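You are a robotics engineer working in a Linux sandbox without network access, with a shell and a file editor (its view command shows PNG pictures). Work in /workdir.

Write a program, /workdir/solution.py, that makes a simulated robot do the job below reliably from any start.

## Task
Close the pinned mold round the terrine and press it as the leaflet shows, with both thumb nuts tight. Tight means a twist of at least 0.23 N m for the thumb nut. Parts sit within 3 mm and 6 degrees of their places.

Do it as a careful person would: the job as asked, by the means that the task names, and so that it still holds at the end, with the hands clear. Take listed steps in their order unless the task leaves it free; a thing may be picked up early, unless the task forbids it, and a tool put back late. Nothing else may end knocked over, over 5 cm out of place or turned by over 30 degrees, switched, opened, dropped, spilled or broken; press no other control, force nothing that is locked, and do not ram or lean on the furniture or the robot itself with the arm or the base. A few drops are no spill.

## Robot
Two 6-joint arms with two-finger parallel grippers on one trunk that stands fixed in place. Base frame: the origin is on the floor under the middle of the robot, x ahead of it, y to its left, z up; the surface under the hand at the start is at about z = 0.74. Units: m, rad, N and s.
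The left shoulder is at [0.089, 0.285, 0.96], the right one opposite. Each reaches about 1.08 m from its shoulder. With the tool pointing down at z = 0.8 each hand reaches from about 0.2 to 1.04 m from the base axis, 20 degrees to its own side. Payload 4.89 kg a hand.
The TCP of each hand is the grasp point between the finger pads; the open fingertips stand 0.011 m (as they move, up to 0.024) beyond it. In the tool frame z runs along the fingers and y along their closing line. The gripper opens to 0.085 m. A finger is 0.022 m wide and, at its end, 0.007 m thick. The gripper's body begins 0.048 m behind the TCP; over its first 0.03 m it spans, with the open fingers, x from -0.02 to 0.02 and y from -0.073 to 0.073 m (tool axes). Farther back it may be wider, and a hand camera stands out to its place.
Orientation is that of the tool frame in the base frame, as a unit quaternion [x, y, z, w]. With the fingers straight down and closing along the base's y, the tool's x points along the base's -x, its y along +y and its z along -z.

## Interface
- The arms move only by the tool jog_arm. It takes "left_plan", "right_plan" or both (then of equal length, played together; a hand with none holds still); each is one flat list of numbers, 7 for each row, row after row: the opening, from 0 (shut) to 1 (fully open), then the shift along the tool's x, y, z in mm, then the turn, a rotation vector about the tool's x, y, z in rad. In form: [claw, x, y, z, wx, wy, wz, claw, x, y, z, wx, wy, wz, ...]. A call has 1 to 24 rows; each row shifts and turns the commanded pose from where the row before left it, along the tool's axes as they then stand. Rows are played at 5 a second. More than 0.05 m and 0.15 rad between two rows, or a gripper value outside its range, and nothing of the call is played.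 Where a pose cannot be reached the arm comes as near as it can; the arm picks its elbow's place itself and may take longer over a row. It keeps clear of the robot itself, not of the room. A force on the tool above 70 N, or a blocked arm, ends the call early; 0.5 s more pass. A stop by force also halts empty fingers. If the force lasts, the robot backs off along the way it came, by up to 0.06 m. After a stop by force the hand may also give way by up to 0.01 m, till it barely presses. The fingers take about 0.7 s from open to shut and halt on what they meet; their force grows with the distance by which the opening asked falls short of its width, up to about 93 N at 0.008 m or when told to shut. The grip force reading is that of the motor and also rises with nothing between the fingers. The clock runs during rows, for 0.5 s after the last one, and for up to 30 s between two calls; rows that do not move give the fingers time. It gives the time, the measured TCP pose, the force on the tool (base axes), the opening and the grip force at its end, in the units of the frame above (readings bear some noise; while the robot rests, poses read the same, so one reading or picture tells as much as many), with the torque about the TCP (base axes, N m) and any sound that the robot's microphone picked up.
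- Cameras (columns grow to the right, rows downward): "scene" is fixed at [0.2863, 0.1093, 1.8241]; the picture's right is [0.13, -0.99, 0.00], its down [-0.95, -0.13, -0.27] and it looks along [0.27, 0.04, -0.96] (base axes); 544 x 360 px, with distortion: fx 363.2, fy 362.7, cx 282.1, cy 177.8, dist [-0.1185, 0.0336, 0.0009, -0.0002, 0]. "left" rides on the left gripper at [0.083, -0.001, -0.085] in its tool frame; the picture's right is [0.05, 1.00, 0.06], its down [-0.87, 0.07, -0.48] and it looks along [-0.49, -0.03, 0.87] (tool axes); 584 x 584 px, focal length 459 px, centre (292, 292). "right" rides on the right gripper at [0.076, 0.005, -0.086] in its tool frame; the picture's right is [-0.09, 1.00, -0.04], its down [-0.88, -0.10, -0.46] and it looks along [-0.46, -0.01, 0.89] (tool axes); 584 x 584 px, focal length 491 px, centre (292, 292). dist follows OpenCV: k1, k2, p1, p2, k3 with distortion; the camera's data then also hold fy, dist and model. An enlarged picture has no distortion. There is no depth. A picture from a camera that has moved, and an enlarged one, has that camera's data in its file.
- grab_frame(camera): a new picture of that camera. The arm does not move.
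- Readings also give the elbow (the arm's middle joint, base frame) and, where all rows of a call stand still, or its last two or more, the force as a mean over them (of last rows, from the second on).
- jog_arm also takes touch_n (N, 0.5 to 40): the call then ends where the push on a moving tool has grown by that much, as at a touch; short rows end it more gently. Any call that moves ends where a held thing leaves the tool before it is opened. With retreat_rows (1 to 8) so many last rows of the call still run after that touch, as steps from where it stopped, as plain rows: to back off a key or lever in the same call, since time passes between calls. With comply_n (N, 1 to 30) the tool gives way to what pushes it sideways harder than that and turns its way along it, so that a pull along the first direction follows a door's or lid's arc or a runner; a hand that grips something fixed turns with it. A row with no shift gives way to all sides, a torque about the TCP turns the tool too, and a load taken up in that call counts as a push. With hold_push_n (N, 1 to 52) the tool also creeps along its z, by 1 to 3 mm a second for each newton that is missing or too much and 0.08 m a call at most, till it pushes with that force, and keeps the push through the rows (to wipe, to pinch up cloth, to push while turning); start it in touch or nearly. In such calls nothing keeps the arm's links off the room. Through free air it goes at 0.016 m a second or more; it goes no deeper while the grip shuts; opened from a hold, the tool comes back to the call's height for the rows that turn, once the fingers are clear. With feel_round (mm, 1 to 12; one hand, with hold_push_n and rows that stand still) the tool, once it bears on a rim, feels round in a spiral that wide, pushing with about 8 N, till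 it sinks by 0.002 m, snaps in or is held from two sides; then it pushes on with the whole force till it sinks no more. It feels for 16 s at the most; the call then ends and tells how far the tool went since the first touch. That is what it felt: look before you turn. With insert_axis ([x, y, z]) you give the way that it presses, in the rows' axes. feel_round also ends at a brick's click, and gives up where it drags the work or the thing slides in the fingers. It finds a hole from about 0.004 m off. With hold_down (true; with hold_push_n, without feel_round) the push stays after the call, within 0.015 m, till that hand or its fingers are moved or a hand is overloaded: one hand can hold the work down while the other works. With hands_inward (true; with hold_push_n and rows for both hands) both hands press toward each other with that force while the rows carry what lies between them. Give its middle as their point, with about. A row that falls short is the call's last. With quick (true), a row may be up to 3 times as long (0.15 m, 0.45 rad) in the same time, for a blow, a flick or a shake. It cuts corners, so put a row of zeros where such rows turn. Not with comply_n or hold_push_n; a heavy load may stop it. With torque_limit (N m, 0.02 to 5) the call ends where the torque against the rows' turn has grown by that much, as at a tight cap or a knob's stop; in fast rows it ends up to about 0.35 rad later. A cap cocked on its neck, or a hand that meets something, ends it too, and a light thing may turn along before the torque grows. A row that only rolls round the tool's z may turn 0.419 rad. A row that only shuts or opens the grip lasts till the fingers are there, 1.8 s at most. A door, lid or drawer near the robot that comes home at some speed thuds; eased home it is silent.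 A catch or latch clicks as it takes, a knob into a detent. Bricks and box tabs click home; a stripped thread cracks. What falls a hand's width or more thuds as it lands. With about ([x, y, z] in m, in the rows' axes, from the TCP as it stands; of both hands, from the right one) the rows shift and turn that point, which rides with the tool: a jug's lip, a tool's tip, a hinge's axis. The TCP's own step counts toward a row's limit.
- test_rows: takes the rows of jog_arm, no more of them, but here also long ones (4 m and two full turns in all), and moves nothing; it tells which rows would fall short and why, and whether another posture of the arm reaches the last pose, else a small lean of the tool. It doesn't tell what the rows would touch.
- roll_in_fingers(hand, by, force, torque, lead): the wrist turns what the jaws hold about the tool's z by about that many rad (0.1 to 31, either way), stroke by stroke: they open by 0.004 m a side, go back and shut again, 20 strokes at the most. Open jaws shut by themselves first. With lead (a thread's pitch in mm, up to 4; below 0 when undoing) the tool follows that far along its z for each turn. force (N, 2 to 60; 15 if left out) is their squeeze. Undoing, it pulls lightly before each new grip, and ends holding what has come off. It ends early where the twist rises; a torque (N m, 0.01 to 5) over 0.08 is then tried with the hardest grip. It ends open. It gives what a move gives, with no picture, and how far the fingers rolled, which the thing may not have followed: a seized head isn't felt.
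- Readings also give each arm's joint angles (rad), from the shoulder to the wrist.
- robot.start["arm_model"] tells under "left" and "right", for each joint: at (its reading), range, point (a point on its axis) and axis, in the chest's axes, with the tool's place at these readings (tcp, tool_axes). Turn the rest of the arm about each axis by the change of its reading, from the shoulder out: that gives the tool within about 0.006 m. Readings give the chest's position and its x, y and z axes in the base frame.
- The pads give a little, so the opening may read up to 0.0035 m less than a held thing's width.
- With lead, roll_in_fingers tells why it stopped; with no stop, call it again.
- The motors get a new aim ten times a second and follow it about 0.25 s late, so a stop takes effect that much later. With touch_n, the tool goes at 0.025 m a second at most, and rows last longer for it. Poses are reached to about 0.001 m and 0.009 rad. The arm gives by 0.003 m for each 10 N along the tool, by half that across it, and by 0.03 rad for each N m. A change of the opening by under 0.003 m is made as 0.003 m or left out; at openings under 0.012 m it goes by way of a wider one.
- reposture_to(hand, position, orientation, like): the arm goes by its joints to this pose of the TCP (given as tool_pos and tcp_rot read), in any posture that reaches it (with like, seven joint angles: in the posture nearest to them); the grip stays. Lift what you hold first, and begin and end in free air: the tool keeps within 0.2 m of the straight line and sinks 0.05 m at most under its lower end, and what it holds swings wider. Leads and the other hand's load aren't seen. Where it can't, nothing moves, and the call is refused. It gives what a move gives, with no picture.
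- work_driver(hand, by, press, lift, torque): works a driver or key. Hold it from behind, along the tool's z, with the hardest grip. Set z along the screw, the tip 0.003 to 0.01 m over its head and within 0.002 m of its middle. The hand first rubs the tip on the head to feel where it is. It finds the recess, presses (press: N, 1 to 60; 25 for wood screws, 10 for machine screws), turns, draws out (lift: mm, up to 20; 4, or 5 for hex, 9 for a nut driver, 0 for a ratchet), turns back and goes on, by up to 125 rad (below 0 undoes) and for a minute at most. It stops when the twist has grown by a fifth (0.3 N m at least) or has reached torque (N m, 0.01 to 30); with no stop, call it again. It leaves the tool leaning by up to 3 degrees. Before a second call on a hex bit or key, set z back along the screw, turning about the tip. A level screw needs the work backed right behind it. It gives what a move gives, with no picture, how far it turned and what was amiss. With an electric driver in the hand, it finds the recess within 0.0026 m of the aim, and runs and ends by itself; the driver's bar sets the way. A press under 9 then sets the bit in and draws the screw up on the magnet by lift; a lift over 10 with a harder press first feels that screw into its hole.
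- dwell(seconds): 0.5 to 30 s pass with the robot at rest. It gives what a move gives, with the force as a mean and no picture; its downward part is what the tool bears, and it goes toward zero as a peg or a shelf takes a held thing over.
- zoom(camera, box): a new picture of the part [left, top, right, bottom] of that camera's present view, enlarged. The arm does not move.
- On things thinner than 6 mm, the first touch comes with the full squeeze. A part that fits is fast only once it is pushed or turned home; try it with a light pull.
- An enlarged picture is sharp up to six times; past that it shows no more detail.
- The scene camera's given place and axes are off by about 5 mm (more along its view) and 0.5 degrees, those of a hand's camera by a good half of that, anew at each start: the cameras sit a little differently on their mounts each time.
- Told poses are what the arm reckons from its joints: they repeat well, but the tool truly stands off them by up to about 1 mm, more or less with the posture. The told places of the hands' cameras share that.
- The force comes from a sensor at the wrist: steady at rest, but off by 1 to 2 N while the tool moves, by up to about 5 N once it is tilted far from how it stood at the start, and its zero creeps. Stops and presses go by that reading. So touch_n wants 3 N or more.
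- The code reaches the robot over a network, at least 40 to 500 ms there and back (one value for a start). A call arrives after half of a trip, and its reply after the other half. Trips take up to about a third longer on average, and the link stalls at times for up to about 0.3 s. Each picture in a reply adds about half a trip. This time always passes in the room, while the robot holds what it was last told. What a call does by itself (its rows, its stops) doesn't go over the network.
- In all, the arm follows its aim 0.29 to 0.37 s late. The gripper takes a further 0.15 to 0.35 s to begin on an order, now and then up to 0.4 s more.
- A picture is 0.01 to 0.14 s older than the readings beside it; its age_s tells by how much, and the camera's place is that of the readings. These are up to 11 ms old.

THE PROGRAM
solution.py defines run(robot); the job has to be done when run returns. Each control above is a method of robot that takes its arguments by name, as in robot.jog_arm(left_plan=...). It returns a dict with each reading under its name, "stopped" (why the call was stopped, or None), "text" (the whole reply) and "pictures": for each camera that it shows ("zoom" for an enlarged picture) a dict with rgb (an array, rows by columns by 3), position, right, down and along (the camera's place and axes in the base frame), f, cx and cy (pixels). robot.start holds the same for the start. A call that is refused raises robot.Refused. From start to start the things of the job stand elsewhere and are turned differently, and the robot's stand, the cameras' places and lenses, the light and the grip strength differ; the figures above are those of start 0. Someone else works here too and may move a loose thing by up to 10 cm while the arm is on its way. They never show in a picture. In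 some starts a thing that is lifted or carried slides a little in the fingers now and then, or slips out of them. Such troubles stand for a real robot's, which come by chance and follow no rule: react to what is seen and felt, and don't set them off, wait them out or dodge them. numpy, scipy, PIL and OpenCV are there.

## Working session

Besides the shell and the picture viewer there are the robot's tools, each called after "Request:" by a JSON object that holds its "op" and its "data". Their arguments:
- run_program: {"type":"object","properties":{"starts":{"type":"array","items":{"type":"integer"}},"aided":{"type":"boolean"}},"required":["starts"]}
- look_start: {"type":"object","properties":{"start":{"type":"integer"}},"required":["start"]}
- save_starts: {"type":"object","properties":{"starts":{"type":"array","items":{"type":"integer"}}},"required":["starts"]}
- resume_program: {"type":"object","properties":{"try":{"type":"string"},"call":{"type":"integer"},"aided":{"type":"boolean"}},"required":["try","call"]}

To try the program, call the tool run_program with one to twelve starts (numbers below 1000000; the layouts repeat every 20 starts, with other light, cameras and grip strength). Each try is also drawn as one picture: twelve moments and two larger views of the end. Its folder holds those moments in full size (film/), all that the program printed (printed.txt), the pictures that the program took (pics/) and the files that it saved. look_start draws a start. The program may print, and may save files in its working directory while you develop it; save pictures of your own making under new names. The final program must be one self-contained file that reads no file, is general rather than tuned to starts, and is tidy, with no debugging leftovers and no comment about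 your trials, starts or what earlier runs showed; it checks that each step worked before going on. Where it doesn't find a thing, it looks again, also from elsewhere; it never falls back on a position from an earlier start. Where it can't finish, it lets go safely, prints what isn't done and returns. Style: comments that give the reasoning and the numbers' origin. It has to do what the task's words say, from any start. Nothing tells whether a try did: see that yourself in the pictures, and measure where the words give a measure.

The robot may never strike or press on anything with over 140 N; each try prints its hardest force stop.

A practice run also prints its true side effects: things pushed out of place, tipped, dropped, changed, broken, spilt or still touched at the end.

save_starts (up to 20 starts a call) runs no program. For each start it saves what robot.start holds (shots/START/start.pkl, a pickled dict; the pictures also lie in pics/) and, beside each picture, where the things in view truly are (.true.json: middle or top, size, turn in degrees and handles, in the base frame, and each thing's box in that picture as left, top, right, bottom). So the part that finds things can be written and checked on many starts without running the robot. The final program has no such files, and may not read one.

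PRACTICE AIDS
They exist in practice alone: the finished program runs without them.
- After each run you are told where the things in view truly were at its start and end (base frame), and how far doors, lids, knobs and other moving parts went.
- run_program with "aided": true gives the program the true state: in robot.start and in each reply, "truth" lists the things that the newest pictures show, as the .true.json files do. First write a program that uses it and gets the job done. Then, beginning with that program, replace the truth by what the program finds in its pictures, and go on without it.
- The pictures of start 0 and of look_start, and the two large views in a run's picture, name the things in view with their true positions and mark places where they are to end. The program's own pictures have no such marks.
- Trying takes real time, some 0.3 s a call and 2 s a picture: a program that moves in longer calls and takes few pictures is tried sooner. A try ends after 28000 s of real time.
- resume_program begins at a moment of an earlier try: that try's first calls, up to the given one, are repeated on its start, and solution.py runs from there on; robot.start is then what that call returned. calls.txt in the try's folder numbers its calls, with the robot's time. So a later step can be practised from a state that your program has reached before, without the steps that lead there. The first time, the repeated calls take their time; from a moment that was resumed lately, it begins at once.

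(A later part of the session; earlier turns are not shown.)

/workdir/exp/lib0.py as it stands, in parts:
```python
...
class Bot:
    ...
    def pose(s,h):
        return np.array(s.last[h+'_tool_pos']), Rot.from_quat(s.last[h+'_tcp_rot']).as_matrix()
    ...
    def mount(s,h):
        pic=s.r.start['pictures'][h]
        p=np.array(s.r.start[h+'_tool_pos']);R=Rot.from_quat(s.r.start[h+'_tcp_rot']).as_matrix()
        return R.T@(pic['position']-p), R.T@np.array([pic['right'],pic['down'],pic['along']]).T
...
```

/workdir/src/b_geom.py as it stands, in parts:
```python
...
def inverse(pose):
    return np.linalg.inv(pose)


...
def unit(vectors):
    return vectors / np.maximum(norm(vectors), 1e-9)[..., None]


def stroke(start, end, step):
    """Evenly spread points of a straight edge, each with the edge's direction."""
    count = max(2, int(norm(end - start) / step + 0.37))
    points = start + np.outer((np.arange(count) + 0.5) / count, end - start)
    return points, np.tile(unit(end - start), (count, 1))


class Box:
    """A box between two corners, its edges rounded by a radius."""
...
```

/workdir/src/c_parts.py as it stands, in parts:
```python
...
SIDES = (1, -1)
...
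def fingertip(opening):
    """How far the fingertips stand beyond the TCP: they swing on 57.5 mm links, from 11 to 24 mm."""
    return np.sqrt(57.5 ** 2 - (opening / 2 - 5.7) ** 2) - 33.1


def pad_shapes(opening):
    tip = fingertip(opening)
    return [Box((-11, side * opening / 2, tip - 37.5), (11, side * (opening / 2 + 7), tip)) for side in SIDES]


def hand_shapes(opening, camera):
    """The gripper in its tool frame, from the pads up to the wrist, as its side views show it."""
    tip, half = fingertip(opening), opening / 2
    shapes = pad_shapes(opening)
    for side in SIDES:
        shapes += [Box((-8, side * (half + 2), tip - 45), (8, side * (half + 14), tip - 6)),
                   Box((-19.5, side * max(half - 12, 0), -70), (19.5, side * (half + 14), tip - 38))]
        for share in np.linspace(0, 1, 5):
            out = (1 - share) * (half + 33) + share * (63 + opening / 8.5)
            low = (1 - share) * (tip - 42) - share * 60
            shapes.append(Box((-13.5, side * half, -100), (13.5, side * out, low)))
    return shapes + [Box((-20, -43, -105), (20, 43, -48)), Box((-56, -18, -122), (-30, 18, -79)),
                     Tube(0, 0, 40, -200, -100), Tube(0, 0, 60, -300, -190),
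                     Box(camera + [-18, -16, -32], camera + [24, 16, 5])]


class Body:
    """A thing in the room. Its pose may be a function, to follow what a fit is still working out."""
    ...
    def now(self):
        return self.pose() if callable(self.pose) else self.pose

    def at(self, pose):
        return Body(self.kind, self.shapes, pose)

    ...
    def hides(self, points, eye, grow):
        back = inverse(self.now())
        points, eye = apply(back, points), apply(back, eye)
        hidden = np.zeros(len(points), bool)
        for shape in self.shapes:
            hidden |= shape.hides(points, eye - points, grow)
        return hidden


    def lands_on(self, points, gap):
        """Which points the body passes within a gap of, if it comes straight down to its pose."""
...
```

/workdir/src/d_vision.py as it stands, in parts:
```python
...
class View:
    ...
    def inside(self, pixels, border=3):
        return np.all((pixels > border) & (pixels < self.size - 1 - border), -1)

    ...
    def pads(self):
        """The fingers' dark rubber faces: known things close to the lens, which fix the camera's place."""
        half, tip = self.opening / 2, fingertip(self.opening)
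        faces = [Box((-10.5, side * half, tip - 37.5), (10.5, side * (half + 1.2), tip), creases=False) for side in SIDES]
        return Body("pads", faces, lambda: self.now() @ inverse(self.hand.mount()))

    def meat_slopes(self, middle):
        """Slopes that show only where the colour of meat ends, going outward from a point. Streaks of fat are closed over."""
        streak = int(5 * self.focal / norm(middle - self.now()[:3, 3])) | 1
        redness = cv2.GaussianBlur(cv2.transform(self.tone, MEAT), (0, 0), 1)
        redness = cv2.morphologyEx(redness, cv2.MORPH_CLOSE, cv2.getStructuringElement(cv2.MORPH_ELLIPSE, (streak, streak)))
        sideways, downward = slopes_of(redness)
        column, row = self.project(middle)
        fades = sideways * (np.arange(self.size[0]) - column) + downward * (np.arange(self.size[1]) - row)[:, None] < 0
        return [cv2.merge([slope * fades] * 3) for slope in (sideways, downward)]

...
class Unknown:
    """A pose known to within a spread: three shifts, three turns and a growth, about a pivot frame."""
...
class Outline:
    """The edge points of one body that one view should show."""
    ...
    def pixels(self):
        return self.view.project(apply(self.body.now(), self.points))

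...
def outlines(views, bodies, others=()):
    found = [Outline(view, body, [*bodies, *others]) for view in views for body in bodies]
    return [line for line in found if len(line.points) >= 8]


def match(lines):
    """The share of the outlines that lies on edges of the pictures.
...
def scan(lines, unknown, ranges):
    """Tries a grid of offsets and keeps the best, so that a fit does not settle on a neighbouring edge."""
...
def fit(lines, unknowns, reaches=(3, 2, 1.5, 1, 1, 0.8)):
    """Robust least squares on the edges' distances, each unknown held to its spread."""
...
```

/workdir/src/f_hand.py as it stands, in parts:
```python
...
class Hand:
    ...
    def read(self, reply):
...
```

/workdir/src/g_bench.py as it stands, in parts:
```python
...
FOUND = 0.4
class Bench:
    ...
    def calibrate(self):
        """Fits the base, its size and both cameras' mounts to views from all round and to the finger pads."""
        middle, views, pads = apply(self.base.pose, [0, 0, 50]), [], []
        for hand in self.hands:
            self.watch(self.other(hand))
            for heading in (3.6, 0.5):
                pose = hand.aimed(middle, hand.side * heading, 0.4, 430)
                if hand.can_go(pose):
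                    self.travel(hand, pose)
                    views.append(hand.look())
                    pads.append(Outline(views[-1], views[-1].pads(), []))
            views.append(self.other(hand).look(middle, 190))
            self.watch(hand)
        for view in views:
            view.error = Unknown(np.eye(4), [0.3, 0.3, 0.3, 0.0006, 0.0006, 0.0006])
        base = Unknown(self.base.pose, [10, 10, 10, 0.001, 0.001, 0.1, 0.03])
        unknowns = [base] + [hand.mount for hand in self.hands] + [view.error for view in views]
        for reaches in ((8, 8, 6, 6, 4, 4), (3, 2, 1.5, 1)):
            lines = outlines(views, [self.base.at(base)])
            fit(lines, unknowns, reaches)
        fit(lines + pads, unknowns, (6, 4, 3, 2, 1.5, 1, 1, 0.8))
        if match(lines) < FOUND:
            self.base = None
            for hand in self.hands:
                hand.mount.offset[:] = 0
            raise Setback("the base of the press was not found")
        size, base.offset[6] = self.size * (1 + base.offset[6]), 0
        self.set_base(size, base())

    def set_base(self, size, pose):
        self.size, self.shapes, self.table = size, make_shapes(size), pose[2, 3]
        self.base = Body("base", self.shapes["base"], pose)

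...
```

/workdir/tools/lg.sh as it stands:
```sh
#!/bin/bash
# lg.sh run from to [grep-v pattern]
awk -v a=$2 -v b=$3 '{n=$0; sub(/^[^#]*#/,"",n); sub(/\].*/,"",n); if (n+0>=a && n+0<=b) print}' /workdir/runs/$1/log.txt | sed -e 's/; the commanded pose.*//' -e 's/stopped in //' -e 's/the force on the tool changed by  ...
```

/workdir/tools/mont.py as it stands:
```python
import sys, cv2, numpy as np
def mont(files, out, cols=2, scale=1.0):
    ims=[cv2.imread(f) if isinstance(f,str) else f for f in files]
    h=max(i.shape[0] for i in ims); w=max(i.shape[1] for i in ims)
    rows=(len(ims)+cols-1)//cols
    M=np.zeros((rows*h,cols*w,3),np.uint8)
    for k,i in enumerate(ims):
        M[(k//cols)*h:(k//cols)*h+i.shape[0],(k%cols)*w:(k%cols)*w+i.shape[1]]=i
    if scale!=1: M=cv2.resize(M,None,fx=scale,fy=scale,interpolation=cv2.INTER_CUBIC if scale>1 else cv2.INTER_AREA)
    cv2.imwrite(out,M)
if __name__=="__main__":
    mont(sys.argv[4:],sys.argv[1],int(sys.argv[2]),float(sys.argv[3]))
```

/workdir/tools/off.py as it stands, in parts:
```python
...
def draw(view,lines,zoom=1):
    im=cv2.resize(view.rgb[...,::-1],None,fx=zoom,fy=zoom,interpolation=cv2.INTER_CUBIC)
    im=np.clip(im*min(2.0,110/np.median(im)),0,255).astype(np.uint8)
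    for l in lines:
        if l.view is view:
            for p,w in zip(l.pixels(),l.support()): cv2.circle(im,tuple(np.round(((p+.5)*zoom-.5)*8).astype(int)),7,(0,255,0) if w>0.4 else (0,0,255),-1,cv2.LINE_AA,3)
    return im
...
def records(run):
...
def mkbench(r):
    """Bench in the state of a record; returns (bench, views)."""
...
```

View /workdir/v/a.png

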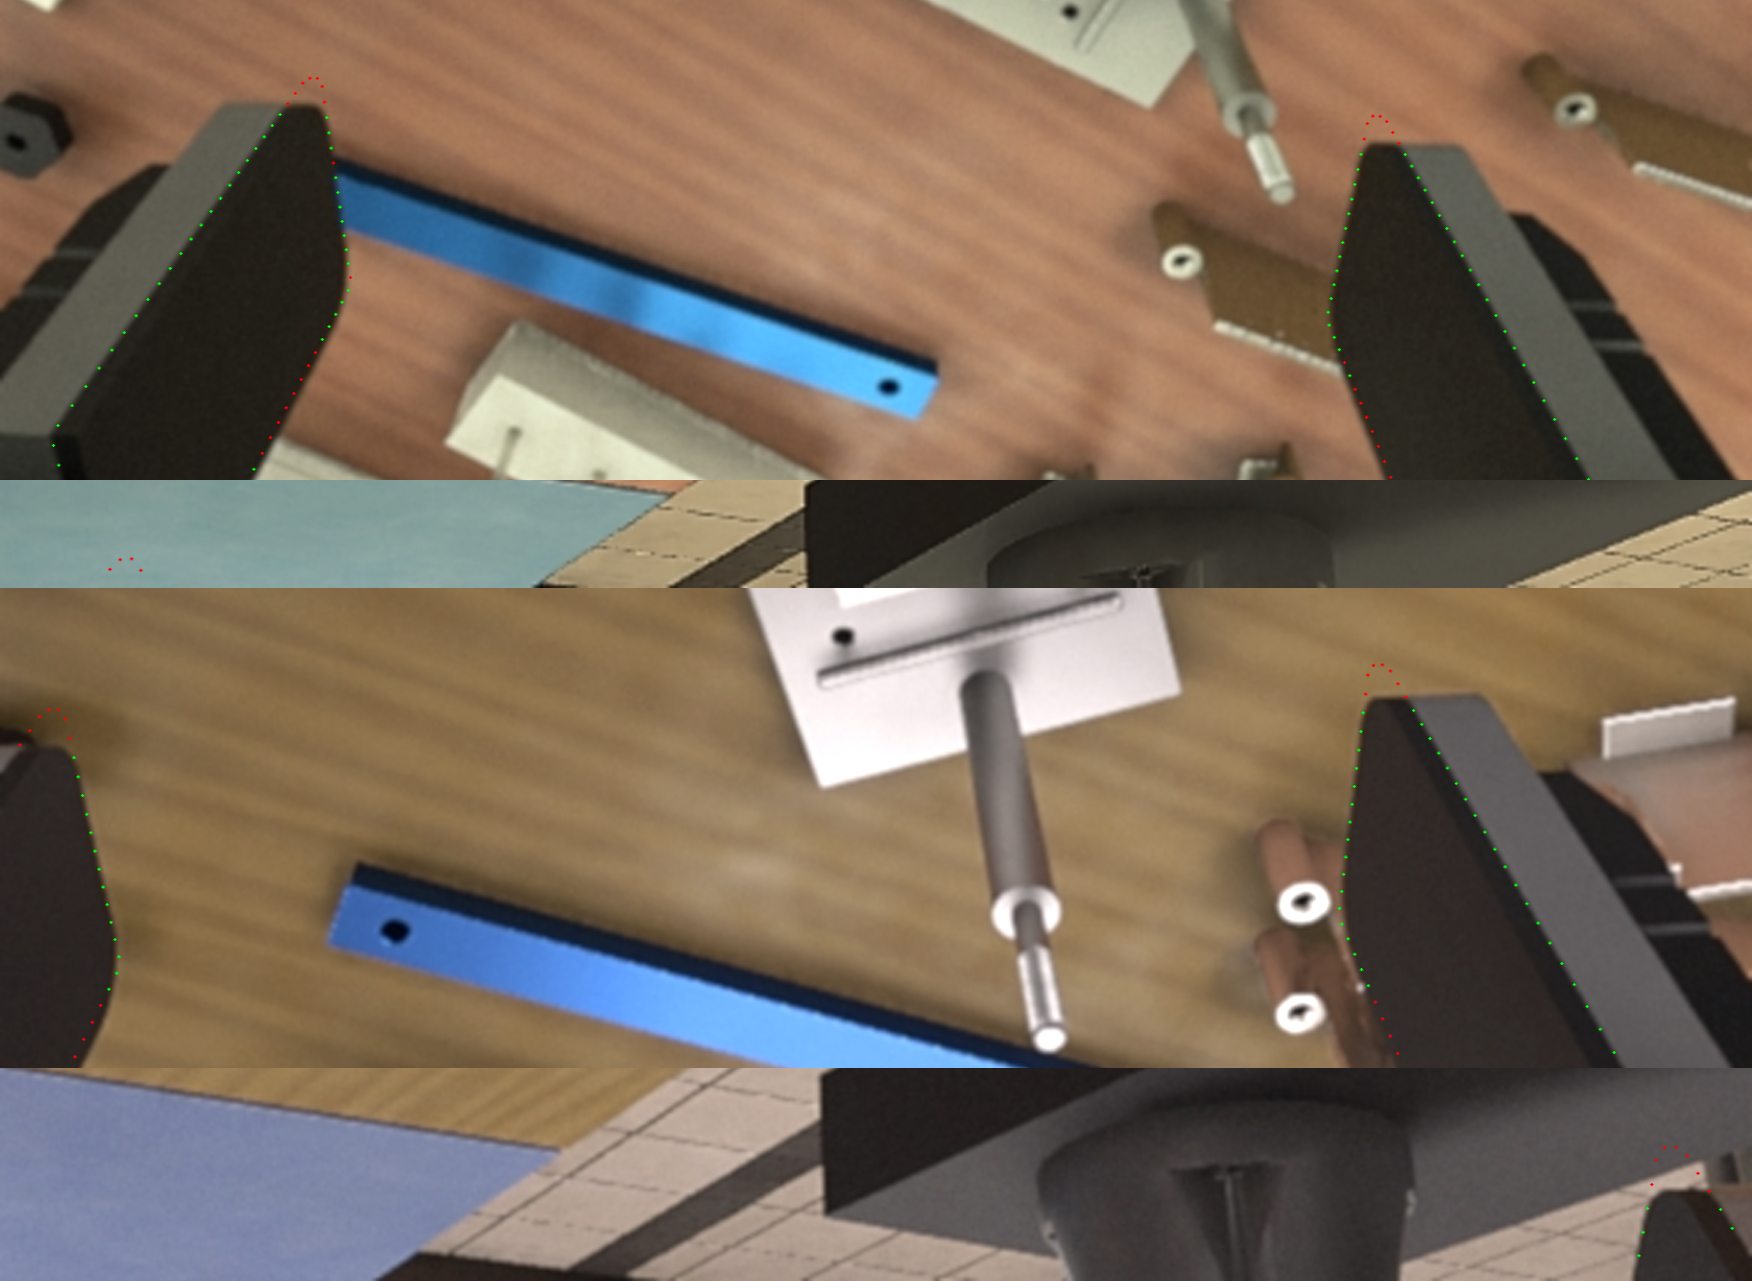

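```bash
cd /workdir && cat > tools/p2.py <<'EOF'
exec(open('/workdir/tools/off.py').read())
# shape: w, r, dtip, rubber, thick, dhalf, length
SH=Unknown(np.eye(4),[1,2,1,.5,1,.3,1]); NOM=np.array([11,4,0,1.2,7,0,37.5])
def padpts(eye,opening):
    w,r,dt,rub,th,dh,ln=NOM+SH.offset; half=opening/2+dh; tip=fingertip(opening)+dt
    P=[];A=[]
    def seg(a,b,n):
        a,b=np.array(a,float),np.array(b,float); P.append(a+np.outer((np.arange(n)+.5)/n,b-a)); A.append(np.tile(unit(b-a),(n,1)))
    c=np.array([w-r,0,tip-r]); d=eye-c; d[1]=0; g=np.arctan2(d[0],-d[2])  # graze angle from +x toward +z
    for s in SIDES:
        y=s*half
        seg((-w,y,tip-ln),(-w,y,tip-r),20); seg((-w+r,y,tip),(w-r,y,tip),10)
        an=np.linspace(np.pi/2,np.pi,5)
        for a,b in zip(an,an[1:]): seg((-w+r+r*np.cos(a),y,tip-r+r*np.sin(a)),(-w+r+r*np.cos(b),y,tip-r+r*np.sin(b)),1)
        for t in (rub,th): seg((w,s*(half+t),tip-ln),(w,s*(half+t),tip-r),20)
        q=c+r*np.array([np.cos(g),0,np.sin(g)]); seg(q+[0,y,0],q+[0,s*(half+th),0],6)
        seg((w,s*(half+rub),tip-ln),(w,s*(half+th),tip-ln),4)
    return np.vstack(P),np.vstack(A)
class PL(Outline):
    def __init__(s,view):
        s.view=view; s.body=view.pads(); s.slopes=view.slopes; s.keep=slice(None); s.eye=view.hand.mount()[:3,3]
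        s.keep=view.inside(s.pixels(),8)
    points=property(lambda s: padpts(s.eye,s.view.opening)[0][s.keep])
    along=property(lambda s: padpts(s.eye,s.view.opening)[1][s.keep])
RUNS=['011_start1','011_start3','011_start4','011_start9','014_start20','014_start25','014_start26','014_start27']
res=[]
for run in RUNS:
    r=[x for x in records(run) if x['tag']=='cal'][0]
    r.setdefault('loose',[]); r.setdefault('placed',[])
    B,views=mkbench(r); SH.offset[:]=0
    for h in B.hands: h.mount=Unknown(h.told_mount,[3,3,7,.006,.006,.006])
    for view in views: view.error = Unknown(np.eye(4), [0.3, 0.3, 0.3, 0.0006, 0.0006, 0.0006])
    base = Unknown(B.base.pose, [10, 10, 10, 0.001, 0.001, 0.1, 0.03])
    un = [base] + [hand.mount for hand in B.hands] + [view.error for view in views]
    for reaches in ((8, 8, 6, 6, 4, 4), (3, 2, 1.5, 1)):
        lines = outlines(views, [B.base.at(base)]); fit(lines, un, reaches)
    m0=[h.mount()[:3,3] for h in B.hands]
    pads=[PL(v) for v in views if v.focal<650]
    for h in B.hands: scan([p for p in pads if p.view.hand is h],h.mount,{0:3,1:3,2:7})
    fit(lines+pads,un+[SH],(6,4,3,2,1.5,1,1,.8)); fit(lines+pads,un+[SH],(1.5,1,1,.8))
    res.append(NOM+SH.offset)
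    print(run,res[-1],[h.mount()[:3,3]-m for h,m in zip(B.hands,m0)],[round(match([p]),2) for p in pads],round(match(lines),2))
print(np.median(res,0),np.std(res,0))
v=pads[0].view; im=draw(v,pads,3); cv2.imwrite('v/a.png',im[-750:])
EOF
python3 tools/p2.py
```

```text
011_start1 [10.91  4.91 -0.22  1.52  6.6  -0.1  37.28] [array([-0.38, -0.49, -0.66]), array([ 0.93,  0.22, -0.23])] [0.95, 0.9, 0.93, 0.91] 0.8
011_start3 [10.95  5.03 -0.36  1.47  6.55 -0.11 37.35] [array([-1.2 ,  0.27,  0.8 ]), array([0.39, 0.73, 0.27])] [0.93, 0.91, 0.92, 0.91] 0.78
011_start4 [10.89  4.96 -0.66  1.38  6.52 -0.25 37.32] [array([ 0.85, -0.17, -0.66]), array([ 1.24,  1.54, -0.82])] [0.93, 0.89, 0.92, 0.9] 0.71
011_start9 [10.87  4.72  0.27  1.57  6.67 -0.03 37.29] [array([ 1.71, -0.59, -2.69]), array([ 1.43, -0.51, -4.09])] [0.91, 0.95, 0.91, 0.9] 0.8
014_start20 [10.88  4.93 -0.46  1.31  6.48 -0.35 37.17] [array([ 1.19, -0.26, -1.15]), array([ 1.43,  1.45, -1.3 ])] [0.94, 0.9, 0.87, 0.87] 0.74
014_start25 [10.83  4.74 -0.11  1.52  6.7   0.02 37.13] [array([-0.14,  0.64,  0.81]), array([-0.92, -1.19,  0.81])] [0.9, 0.9, 0.92, 0.94] 0.73
014_start26 [10.95  4.83 -0.3   1.56  6.65  0.09 37.51] [array([-0.51,  0.96,  1.01]), array([-0.83,  0.01,  1.54])] [0.94, 0.96, 0.95, 0.93] 0.77
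014_start27 [10.87  4.94 -0.52  1.48  6.59 -0.14 37.25] [array([ 0.08, -0.81, -0.18]), array([0.59, 0.12, 0.5 ])] [0.93, 0.94, 0.88, 0.88] 0.77
[10.89  4.92 -0.33  1.5   6.6  -0.11 37.28] [0.04 0.1  0.27 0.08 0.07 0.13 0.11]
```

View /workdir/v/a.png

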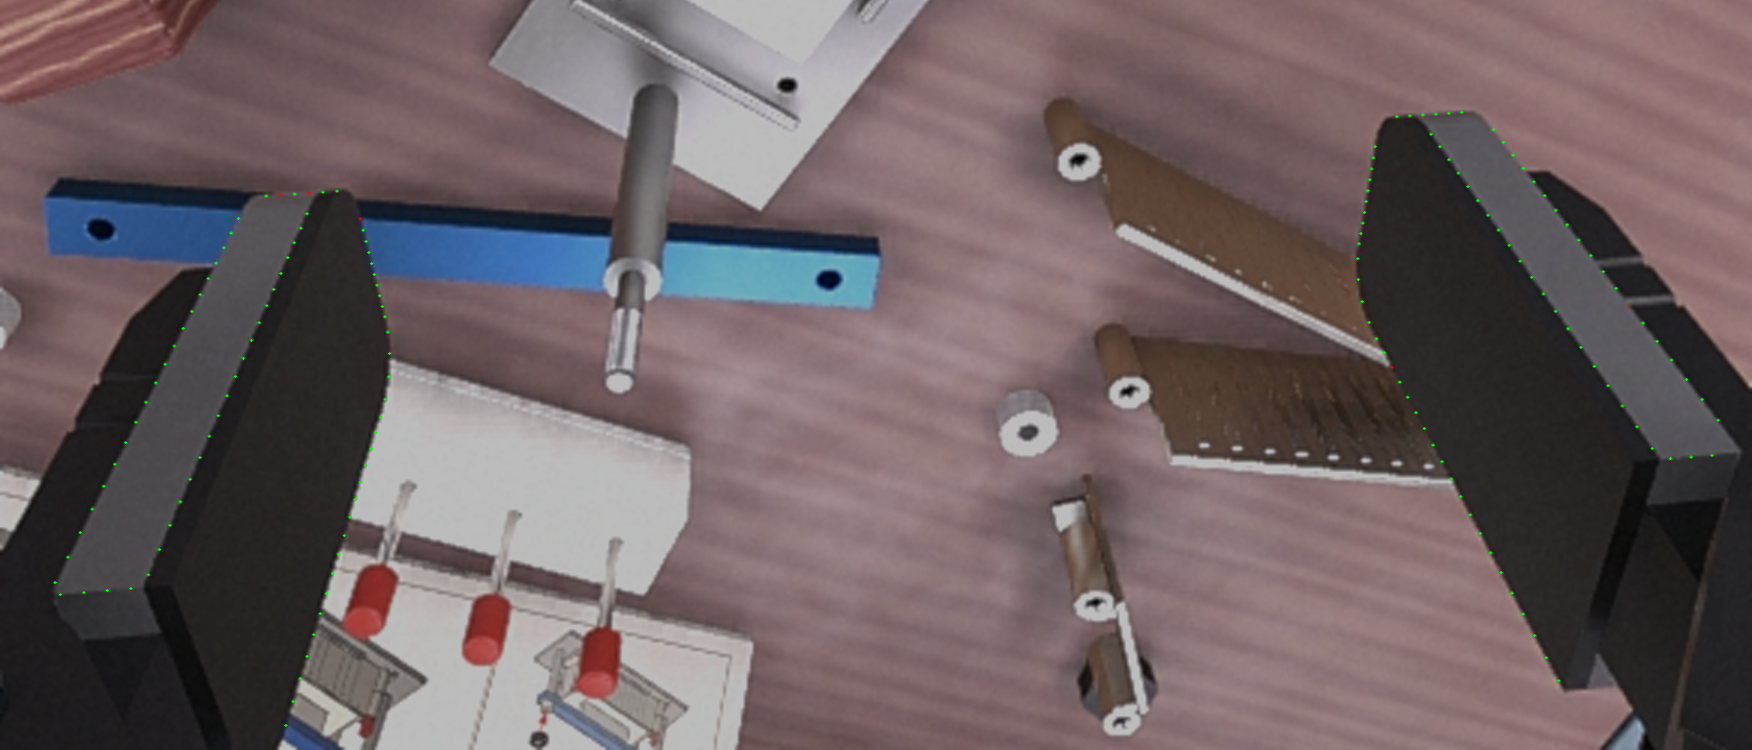

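```bash
cd /workdir && python3 - <<'EOF'
import re
p='src/c_parts.py'; s=open(p).read()
s=s.replace('''def pad_shapes(opening):
    tip = fingertip(opening)
    return [Box((-11, side * opening / 2, tip - 37.5), (11, side * (opening / 2 + 7), tip)) for side in SIDES]

''','''class Pad(Box):
    """A finger's pad, 22 x 37.5 mm with 5 mm corners at its tip: 1.5 mm of dark rubber on 5.1 mm of grey metal."""

    def __init__(self, opening, side):
        self.tip = fingertip(opening)
        self.layers = side * (opening / 2 + np.array([0, 1.5, 6.6]))
        super().__init__((-11, self.layers[0], self.tip - 37.5), (11, side * (opening / 2 + 7), self.tip))
        self.slack = 3.0

    def edges(self, eye, step):
        """The edges that the hand's own camera sees."""
        (face, seam, back), tip = self.layers, self.tip
        graze = np.array([6, 0, tip - 5]) + 5 * unit(np.array([tip - 5 - eye[2], 0, eye[0] - 6]))
        for ends in ([(-11, face, tip - 37.4), (-11, face, tip - 5)], [(-6, face, tip), (6, face, tip)],
                     [(11, seam, tip - 37.4), (11, seam, tip - 5)], [(11, back, tip - 37.4), (11, back, tip - 5)],
                     [(11, seam, tip - 37.4), (11, back, tip - 37.4)], [graze + (0, face, 0), graze + (0, back, 0)]):
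            yield stroke(*np.array(ends), step)

''')
s=s.replace("    shapes = pad_shapes(opening)\n","    shapes = [Pad(opening, side) for side in SIDES]\n")
s=s.replace("        return hidden\n\n\n    def lands_on","        return hidden\n\n    def lands_on")
open(p,'w').write(s)
p='src/d_vision.py'; s=open(p).read()
a=s.index('        """The fingers\' dark rubber'); b=s.index('    def meat_slopes')
s=s[:a]+'''        """Known things close to the lens, which fix the camera's place on the hand."""
        return Body("pads", [Pad(self.opening, side) for side in SIDES], lambda: self.now() @ inverse(self.hand.mount()))

'''+s[b:]
open(p,'w').write(s)
p='src/g_bench.py'; s=open(p).read()
s=s.replace('''        fit(lines + pads, unknowns, (6, 4, 3, 2, 1.5, 1, 1, 0.8))
        if match(lines) < FOUND:''','''        for hand in self.hands:
            scan(pads, hand.mount, {0: 3.5, 1: 3.5, 2: 8})
        fit(lines + pads, unknowns, (6, 4, 3, 2, 1.5, 1, 1, 0.8))
        if min(match(lines), match(pads)) < FOUND:''')
open(p,'w').write(s)
EOF
cat > tools/p3.py <<'EOF'
exec(open('/workdir/tools/off.py').read())
def recal(r):
    r.setdefault('loose',[]); r.setdefault('placed',[])
    B,views=mkbench(r)
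    for h in B.hands: h.mount=Unknown(h.told_mount,[3,3,7,.006,.006,.006])
    for view in views: view.error = Unknown(np.eye(4), [0.3, 0.3, 0.3, 0.0006, 0.0006, 0.0006])
    base = Unknown(B.base.pose, [10, 10, 10, 0.001, 0.001, 0.1, 0.03])
    un = [base] + [hand.mount for hand in B.hands] + [view.error for view in views]
    pads=[Outline(v,v.pads(),[]) for v in views if v.focal<650]
    for reaches in ((8, 8, 6, 6, 4, 4), (3, 2, 1.5, 1)):
        lines = outlines(views, [B.base.at(base)]); fit(lines, un, reaches)
    for h in B.hands: scan(pads,h.mount,{0:3.5,1:3.5,2:8})
    fit(lines+pads,un,(6,4,3,2,1.5,1,1,.8))
    size,base.offset[6]=B.size*(1+base.offset[6]),0; B.set_base(size,base())
    return B,views,lines,pads
if __name__=='__main__':
  for run in sys.argv[1:]:
    r=[x for x in records(run) if x['tag']=='cal'][0]
    B,views,lines,pads=recal(r)
    t=[t for v in views if v.truth for t in v.truth if 'base' in t['name']]
    e=(round(B.size/(t[0]['size'][0]/.29),4), B.base.pose[:3,3]-1000*np.array(t[0]['centre'])+[0,0,500*t[0]['size'][2]]) if t else ''
    print(run,[h.mount()[:3,3]-m[:3,3] for h,m in zip(B.hands,r['mounts'])],[(len(p.points),round(match([p]),2)) for p in pads],round(match(lines),2),e)
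EOF
python3 tools/p3.py 011_start{1,3,4,9} 014_start{20,25,26,27}
```

```text
Traceback (most recent call last):
  File "/workdir/tools/p3.py", line 22, in <module>
    print(run,[h.mount()[:3,3]-m[:3,3] for h,m in zip(B.hands,r['mounts'])],[(len(p.points),round(match([p]),2)) for p in pads],round(match(lines),2),e)
                                                              ~^^^^^^^^^^
KeyError: 'mounts'
```

```bash
cd /workdir && sed -i "s/\[h.mount()\[:3,3\]-m\[:3,3\] for h,m in zip(B.hands,r\['mounts'\])\]/[h.mount()[:3,3]-[v for v in r['views'] if v['h']==h.name][0]['mount'][:3,3] for h in B.hands]/" tools/p3.py && python3 tools/p3.py 011_start{1,3,4,9} 014_start{20,25,26,27}
```

```text
011_start1 [array([-0.53, -0.06, -0.37]), array([ 1.03, -0.05, -0.12])] [(110, 0.95), (110, 0.88), (152, 0.89), (152, 0.88)] 0.79 (np.float64(1.0025), array([ 0.68,  0.54, -0.86]))
011_start3 [array([-1.4 , -0.02, -0.39]), array([0.8 , 0.12, 0.  ])] [(132, 0.81), (132, 0.82), (104, 0.85), (104, 0.84)] 0.78 (np.float64(1.0033), array([ 0.5 , -0.18, -0.42]))
011_start4 [array([ 0.99, -0.22, -0.  ]), array([ 0.48,  0.11, -0.04])] [(125, 0.9), (125, 0.89), (131, 0.8), (131, 0.82)] 0.7 (np.float64(1.0027), array([-0.07, -0.25, -1.09]))
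011_start9 [array([ 0.84, -0.06, -3.73]), array([ 0.83,  0.02, -4.61])] [(143, 0.91), (143, 0.94), (120, 0.9), (120, 0.9)] 0.68 (np.float64(1.0016), array([-0.43,  0.14, -0.89]))
014_start20 [array([0.95, 0.11, 0.  ]), array([ 0.93,  0.03, -0.03])] [(82, 0.89), (82, 0.88), (124, 0.84), (124, 0.86)] 0.74 (np.float64(1.0037), array([ 0.35,  1.23, -1.6 ]))
014_start25 [array([ 0.81, -0.21,  0.04]), array([ 0.15, -0.91,  0.71])] [(145, 0.85), (145, 0.87), (148, 0.92), (148, 0.94)] 0.73 (np.float64(1.0007), array([0.45, 0.09, 0.22]))
014_start26 [array([ 0.99, -0.07,  0.01]), array([ 1.16, -0.02,  1.76])] [(121, 0.91), (121, 0.92), (156, 0.94), (156, 0.92)] 0.77 (np.float64(1.002), array([-1.08,  0.01,  0.14]))
014_start27 [array([ 1.01, -0.04, -0.07]), array([ 1.  , -0.06, -0.07])] [(154, 0.92), (154, 0.92), (138, 0.87), (138, 0.87)] 0.76 (np.float64(1.0009), array([-0.02,  0.09, -0.41]))
```

```bash
cd /workdir && python3 - <<'EOF'
p='tools/p3.py'; s=open(p).read()
s=s.replace("    fit(lines+pads,un,(6,4,3,2,1.5,1,1,.8))\n","    for reaches in ((6,4,3,2),(2,1.5,1,1,.8)):\n        lines = outlines(views, [B.base.at(base)]); fit(lines+pads, un, reaches)\n")
open(p,'w').write(s)
EOF
python3 tools/p3.py 011_start{1,3,4,9} 014_start{20,25,26,27}
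```

```text
011_start1 [array([-0.53, -0.07, -0.37]), array([ 1.03, -0.05, -0.12])] [(110, 0.95), (110, 0.89), (152, 0.89), (152, 0.88)] 0.79 (np.float64(1.0025), array([ 0.68,  0.54, -0.87]))
011_start3 [array([-1.4 , -0.02, -0.39]), array([0.81, 0.13, 0.  ])] [(132, 0.81), (132, 0.82), (104, 0.85), (104, 0.84)] 0.78 (np.float64(1.0033), array([ 0.5 , -0.18, -0.41]))
011_start4 [array([ 0.99, -0.21, -0.  ]), array([ 0.48,  0.11, -0.04])] [(125, 0.9), (125, 0.88), (131, 0.8), (131, 0.82)] 0.7 (np.float64(1.0028), array([-0.07, -0.25, -1.1 ]))
011_start9 [array([ 0.84, -0.06, -3.73]), array([ 0.83,  0.02, -4.61])] [(143, 0.91), (143, 0.94), (120, 0.9), (120, 0.91)] 0.68 (np.float64(1.0016), array([-0.42,  0.13, -0.89]))
014_start20 [array([0.95, 0.12, 0.  ]), array([ 0.93,  0.04, -0.02])] [(82, 0.89), (82, 0.88), (124, 0.84), (124, 0.86)] 0.74 (np.float64(1.0037), array([ 0.34,  1.24, -1.57]))
014_start25 [array([ 0.81, -0.21,  0.03]), array([ 0.15, -0.91,  0.71])] [(145, 0.85), (145, 0.87), (148, 0.92), (148, 0.94)] 0.73 (np.float64(1.0007), array([0.45, 0.09, 0.22]))
014_start26 [array([ 0.99, -0.07,  0.01]), array([ 1.16, -0.02,  1.76])] [(121, 0.91), (121, 0.92), (156, 0.94), (156, 0.92)] 0.77 (np.float64(1.002), array([-1.08,  0.01,  0.15]))
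014_start27 [array([ 1.02, -0.03, -0.07]), array([ 1.  , -0.06, -0.07])] [(154, 0.92), (154, 0.92), (138, 0.87), (138, 0.87)] 0.76 (np.float64(1.0009), array([-0.02,  0.09, -0.4 ]))
```

```bash
cd /workdir && cat > /tmp/a.py <<'EOF'
__name__='x'
exec(open('/workdir/tools/p3.py').read())
for run in ['011_start9','014_start20','011_start4']:
    r=[x for x in records(run) if x['tag']=='cal'][0]
    B,views,lines,pads=recal(r)
    print(r['size'],B.size,[(l.view.hand.name,round(match([l]),2), l.view.error.offset[:6]/l.view.error.spread[:6]) for l in lines],[h.mount.offset[:6]/h.mount.spread[:6] for h in B.hands])
    print([round(match([l]),2) for l in outlines(views,[B.base])])
EOF
python3 /tmp/a.py
```

```text
0.9935458662765297 1.0016208889483855 [('left', 0.72, array([-1.72,  0.6 , -0.21, -0.54, -1.56, -0.45])), ('left', 0.72, array([ 0.89, -0.54, -0.64,  0.33,  0.73, -0.05])), ('right', 0.62, array([-0.38,  0.59,  0.22, -0.44, -0.57,  0.15])), ('right', 0.68, array([-0.06, -1.76,  0.49,  1.76, -0.02, -0.31])), ('right', 0.69, array([ 1.  ,  1.32,  1.33, -1.02,  0.85,  0.19])), ('left', 0.62, array([ 1.22,  0.06, -0.98,  0.12,  1.14,  0.47]))] [array([-0.29,  0.31, -1.36,  0.06, -0.13, -0.68]), array([-0.19,  0.08,  0.41,  1.07, -0.4 ,  0.52])]
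[0.84, 0.79, 0.77, 0.79, 0.83, 0.77]
1.0506240685063335 1.0521531818825325 [('left', 0.77, array([-0.31, -0.82,  0.54,  0.79, -0.34, -0.22])), ('left', 0.75, array([ 0.18,  1.3 ,  0.68, -1.25,  0.21, -0.08])), ('right', 0.74, array([-0.08,  0.13, -0.22,  0.48, -0.01,  0.05])), ('right', 0.7, array([ 0.19,  0.55,  0.4 , -0.57,  0.3 ,  0.2 ])), ('right', 0.73, array([-0.49,  0.19,  0.01,  0.01, -0.34, -0.13])), ('left', 0.73, array([ 0.96,  0.36, -1.05,  0.32,  0.49,  0.01]))] [array([ 0.07, -0.29, -0.33, -0.14,  0.15, -0.42]), array([-0.21,  0.1 , -0.52,  0.35,  0.22,  0.3 ])]
[0.78, 0.75, 0.75, 0.7, 0.73, 0.73]
0.9497036554183133 0.9508846958712036 [('left', 0.74, array([-0.34,  0.37,  0.21, -0.36, -0.36, -0.16])), ('left', 0.75, array([ 0.09,  0.62,  0.23, -0.65,  0.07, -0.02])), ('right', 0.74, array([ 0.08,  0.53, -0.57, -0.13,  0.12,  0.23])), ('right', 0.72, array([-0.26, -0.17,  0.21,  0.22, -0.1 , -0.11])), ('right', 0.61, array([-0.17,  0.25,  0.35, -0.15,  0.07,  0.09])), ('left', 0.67, array([ 0.56, -0.48, -0.29,  0.94,  0.48,  0.25]))] [array([ 0.1 , -0.36,  0.16, -0.07,  0.14, -0.45]), array([ 1.38, -0.79,  0.44,  0.38, -0.05, -0.63])]
[0.74, 0.75, 0.74, 0.72, 0.62, 0.66]
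```

```bash
cd /workdir && for r in runs/01[014]_start*; do grep -H -B2 -A3 "left the tool" $r/log.txt 2>/dev/null | sed -e 's/runs\///; s/\/log.txt//' -e 's/; the commanded pose.*//' -e 's/  */ /g' | cut -c1-190; done | head -90
```

```text
010_start9-[ 375.1 #215] feel r [ 705. -282. 769.] err [0. 0.48 0.15] [ 3. -4. 4.] F [-0.2 0.5 -0.2] w 30.4 
010_start9-[ 377.1 #216] open_to 0 -> 16.1 F [-0.9 0.4 0.1]
010_start9:[ 378.8 #217] STOP jog_arm stopped in row 5 (right hand): the held thing left the tool
010_start9-[ 378.8 #217] Traceback (most recent call last):
010_start9- File "solution.py", line 952, in run
010_start9- try: _run(Spy(robot))
--
010_start9- File "solution.py", line 540, in go
010_start9- raise Setback(f"the {self.name} hand was stopped: {self.stopped}")
010_start9:<run_path>.Setback: the right hand was stopped: stopped in row 5 (right hand): the held thing left the tool
010_start9-
014_start25-[ 929.4 #468] open_to 0 -> 23.0 F [-0.6 -0.3 0.8]
014_start25-[ 931.8 #469] go r [ 645. -118. 821.] err [ 0.2 0.7 -0.2] [-0. -0. 0.] F [-0.6 -0.4 -1.7] w 23.0 
014_start25:[ 933.9 #470] STOP jog_arm stopped in row 6 (right hand): the held thing left the tool
014_start25-[ 933.9 #470] TEXT jog_arm heard: thud
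014_start25-[ 933.9 #470] SETBACK the bar slipped out of the fingers
014_start25-[ 933.9 #470] go r [ 626. -110. 922.] err [165.3 -69.7 -0. ] [ 2. -1. 101.] F [-0.5 -0.4 0.7] w 0.0 
014_start26-[ 153.7 #74] confirm terrine [ 1.2 0.2 -0.7] [12. -4. 0.] z -0.7 te114:0.74 te174:0.87
014_start26-[ 158.3 #75] feel r [ 799. -428. 770.] err [-0.6 0.2 0.6] [ 1. -2. 7.] F [0. 0.5 0.5] w 85.3 
014_start26:[ 160.9 #76] STOP jog_arm stopped in row 2 (right hand): the held thing left the tool
014_start26-[ 160.9 #76] open_to 56.6 -> 65.5 F [-0.1 0.3 0.3]
014_start26-[ 160.9 #76] SETBACK the fingers did not close on the terrine
014_start26-[ 162.7 #77] open_to 72.5 -> 72.9 F [-0.2 0.2 0.4]
014_start27-[ 121.5 #73] confirm terrine [ 0.3 -0.3 -0.5] [-1. -4. 0.] z 5.4 te122:0.68 te182:0.69
014_start27-[ 125.5 #74] feel r [ 575. -195. 763.] err [ 0.5 -0.5 0. ] [-2. -1. -2.] F [0. 0.7 0.4] w 85.1 
014_start27:[ 127.5 #75] STOP jog_arm stopped in row 2 (right hand): the held thing left the tool
014_start27-[ 127.5 #75] open_to 57.6 -> 66.2 F [0.7 0.1 0.1]
014_start27-[ 127.5 #75] SETBACK the fingers did not close on the terrine
014_start27-[ 129.1 #76] open_to 73.2 -> 73.3 F [0.6 0.3 0.3]
--
014_start27-[ 225.8 #134] confirm terrine [ 0.6 0. -0.4] [-5. -8. -1.] z 5.3 te122:0.65 te182:0.69
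014_start27-[ 229.6 #135] feel r [ 575. -195. 762.] err [ 0.2 -0.2 -0.3] [-1. 0. -5.] F [-0.3 -0.6 0.3] w 85.1 
014_start27:[ 232.1 #136] STOP jog_arm stopped in row 2 (right hand): the held thing left the tool
014_start27-[ 232.1 #136] open_to 57.6 -> 60.3 F [-0.2 -0.7 4.4]
014_start27-[ 234.2 #137] go r [ 575. -196. 822.] err [ 0.1 -0.1 -0.1] [-0. 0. 0.] F [ 0.2 0.6 -6.2] w 58.8 
014_start27-[ 237.6 #138] go r [478. 59. 932.] err [0. 0.3 0.1] [-2. -2. 3.] F [ 0.2 -0.6 -5.8] w 58.8 
--
014_start27-[ 248.7 #145] feel r [477. 58. 778.] err [ 0.1 -0.5 0.5] [ 0. 2. -5.] F [-0.5 -0.3 -5.8] w 58.8 
014_start27-[ 248.7 #147] measure terrine dbase [-0.1 0.4 0.3] [-0. 0. 0.] dpart [ 0.1 -0.2 0.4] [ 6. 2. -0.] OFF [-0.5 -0.6 4.8] [-6. 5. -6.] ba56:0.97 te82:0.74 ba690:0.70 te111:0.51 [0.61
014_start27:[ 251.8 #148] STOP jog_arm stopped in row 8 (right hand): the held thing left the tool
014_start27-[ 251.8 #148] SETBACK the terrine slipped out of the fingers
014_start27-[ 251.8 #148] feel r [478. 59. 772.] err [1.1 0.3 1.8] [ 2. -2. 3.] F [ 0. 0.8 -1.2] w 58.8 
014_start27-[ 251.8 #148] DEVERR in held_off
--
014_start27-[ 355.4 #208] feel l [475. 60. 767.] err [-0.9 0.6 -1. ] [3. 7. 3.] F [ 0.5 -0.2 -0.1] w 85.1 
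014_start27-[ 358.0 #209] open_to 57.6 -> 59.2 F [ 1.4 1.6 10.2]
014_start27:[ 359.6 #210] STOP jog_arm stopped in row 3 (left hand): the held thing left the tool
014_start27-[ 359.6 #210] SETBACK the terrine slipped out of the fingers
014_start27-[ 359.6 #210] go l [475. 61. 783.] err [ -1. 0.8 -47.6] [ 8. 3. -0.] F [ 0.6 -0.3 -6.5] w 58.8 
014_start27-[ 361.6 #211] open_to 68.1 -> 68.8 F [ 0.1 -0.4 -0.3]
```

```bash
cd /workdir && grep -h -A0 "open_to" runs/014_start{20,25}/log.txt | sed -e 's/  */ /g' | awk '{printf "%s>%s | ", $(NF-6), $(NF-4)} END{print ""}' | cut -c1-1500; grep -h "open_to" runs/014_start27/log.txt | sed -e 's/  */ /g' -e 's/.*open_to//' -e 's/F.*//' | tr '\n' '|'; cat runs/014_start25/calls.txt | sed -n 1,3p | cut -c1-200
```

```text
57.4>58.8 | 
 57.6 -> 66.2 | 73.2 -> 73.3 | 57.6 -> 60.3 | 68.1 -> 68.8 | 57.6 -> 59.2 | 68.1 -> 68.8 | 57.6 -> 59.2 | 68.1 -> 68.1 | 0 -> 4.4 | 11.4 -> 10.7 | 0 -> 4.1 | 11.1 -> 10.7 | 0 -> 16.6 | 23.9 -> 23.7 | 0 -> 16.6 | 23.9 -> 23.7 | 0 -> 14.4 | 21.5 -> 21.8 | 0 -> 14.4 | 21.5 -> 21.8 | 0 -> 14.4 | 21.5 -> 21.8 | 0 -> 14.4 | 21.5 -> 21.8 | 0 -> 16.6 | 23.9 -> 24.1 | 0 -> 25.2 | 32.3 -> 32.6 | 0 -> 23.3 | 30.3 -> 30.3 | 0 -> 23.3 | 30.3 -> 30.7 | 0 -> 33.7 | 40.7 -> 41.1 | 0 -> 33.7 | 40.7 -> 41.1 | 45.7 -> 45.9 | 45.7 -> 45.9 | 45.7 -> 45.9 | 45.7 -> 45.1 |1 4.1 s jog_arm
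2 8.3 s jog_arm
3 10.5 s jog_armawk: cmd. line:1: (FILENAME=- FNR=2) fatal: attempt to access field -5
```

```bash
cd /workdir && grep -h "STOP" runs/01[014]_start*/log.txt | sed -e 's/^[^]]*\] *//' -e 's/row [0-9]*/row N/' -e 's/(left/(right/' | sort | uniq -c | sort -rn | cut -c1-330 | head -20; tools/lg.sh 014_start20 425 470 "go |feel " | cut -c1-250
```

```text
     56 STOP jog_arm stopped in row N (right hand): the force on the tool changed by as much as was asked; the commanded pose now lies on the row's line, as far along as the tool got
     11 STOP roll_in_fingers the twist at the wrist rose to the torque asked for
     10 STOP roll_in_fingers the jaws are shut, and hold nothing
      7 STOP jog_arm stopped in row N (right hand): the held thing left the tool; the commanded pose is now the measured one
      2 STOP roll_in_fingers the grip shut on nothing
      1 STOP jog_arm stopped in row N (right hand): the force on the tool passed its limit at 70 N (the readings are from after the stop); the commanded pose is now the measured one
[#426] INSPECT nut dbase [1 0.2 -0 ] [0 -0 2] dpart [0 -0.2 -0.9] [0 0 0] OFF [0 -0.2 -1 ] [0 -0 0] ba139:0.74 nu160:0.32 ba407:0.62 nu24:0.54 [0.34, 0.34]
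[#427] TIGHTEN
[#430] INSPECT nut dbase [0.7 1.4 -0.2] [-0 -0 2] dpart [0.1 -0 1.2] [0 0 0] OFF [0.1 -0 5.5] [-0 0 0] ba291:0.72 nu146:0.40 ba404:0.56 nu89:0.65 [0.52, 0.51]
[#432] TEXT roll_in_fingers fingers rolled: 19.024 | strokes: 7
[#433] open_to 45.6 -> 46.0 F [-0.2 0.7 -0.2]
[#435] INSPECT nut dbase [-0.3 0.2 0.5] [-0 -0 1] dpart [0.2 -0.2 -2.3] [0 0 0] OFF [0.2 -0.2 0.7] [-0 -0 0] ba207:0.85 nu161:0.29 ba411:0.63 nu78:0.55 [0.4, 0.4]
[#440] STOP roll_in_fingers the twist at the wrist rose to the torque asked for
[#440] TEXT roll_in_fingers fingers rolled: 8.622 | strokes: 5 | stopped: the twist at the wrist rose to the torque asked for
[#441] open_to 45.6 -> 45.2 F [0.1 0.7 -0.6]
[#443] SETBACK the nut is not where it should be
[#443] INSPECT nut dbase [-1.2 0.7 -0.2] [0 -0 -13] dpart [0.1 0.2 0.1] [0 0 0] OFF [0.1 0.2 -0.7] [-0 0 0] ba113:0.83 nu160:0.29 ba409:0.72 nu27:0.35 [0.3, 0.3]
```

```bash
cd /workdir && ls runs/014_start20/o4[234]* ; python3 - <<'EOF'
import cv2,numpy as np
a=[cv2.imread(f'/workdir/runs/014_start20/{n}') for n in ('o443_inut.jpg','o430_inut.jpg')]
cv2.imwrite('/workdir/v/a.png',np.vstack(a))
EOF
```

```text
runs/014_start20/o426_inut.jpg
runs/014_start20/o430_inut.jpg
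runs/014_start20/o435_inut.jpg
runs/014_start20/o443_inut.jpg
```

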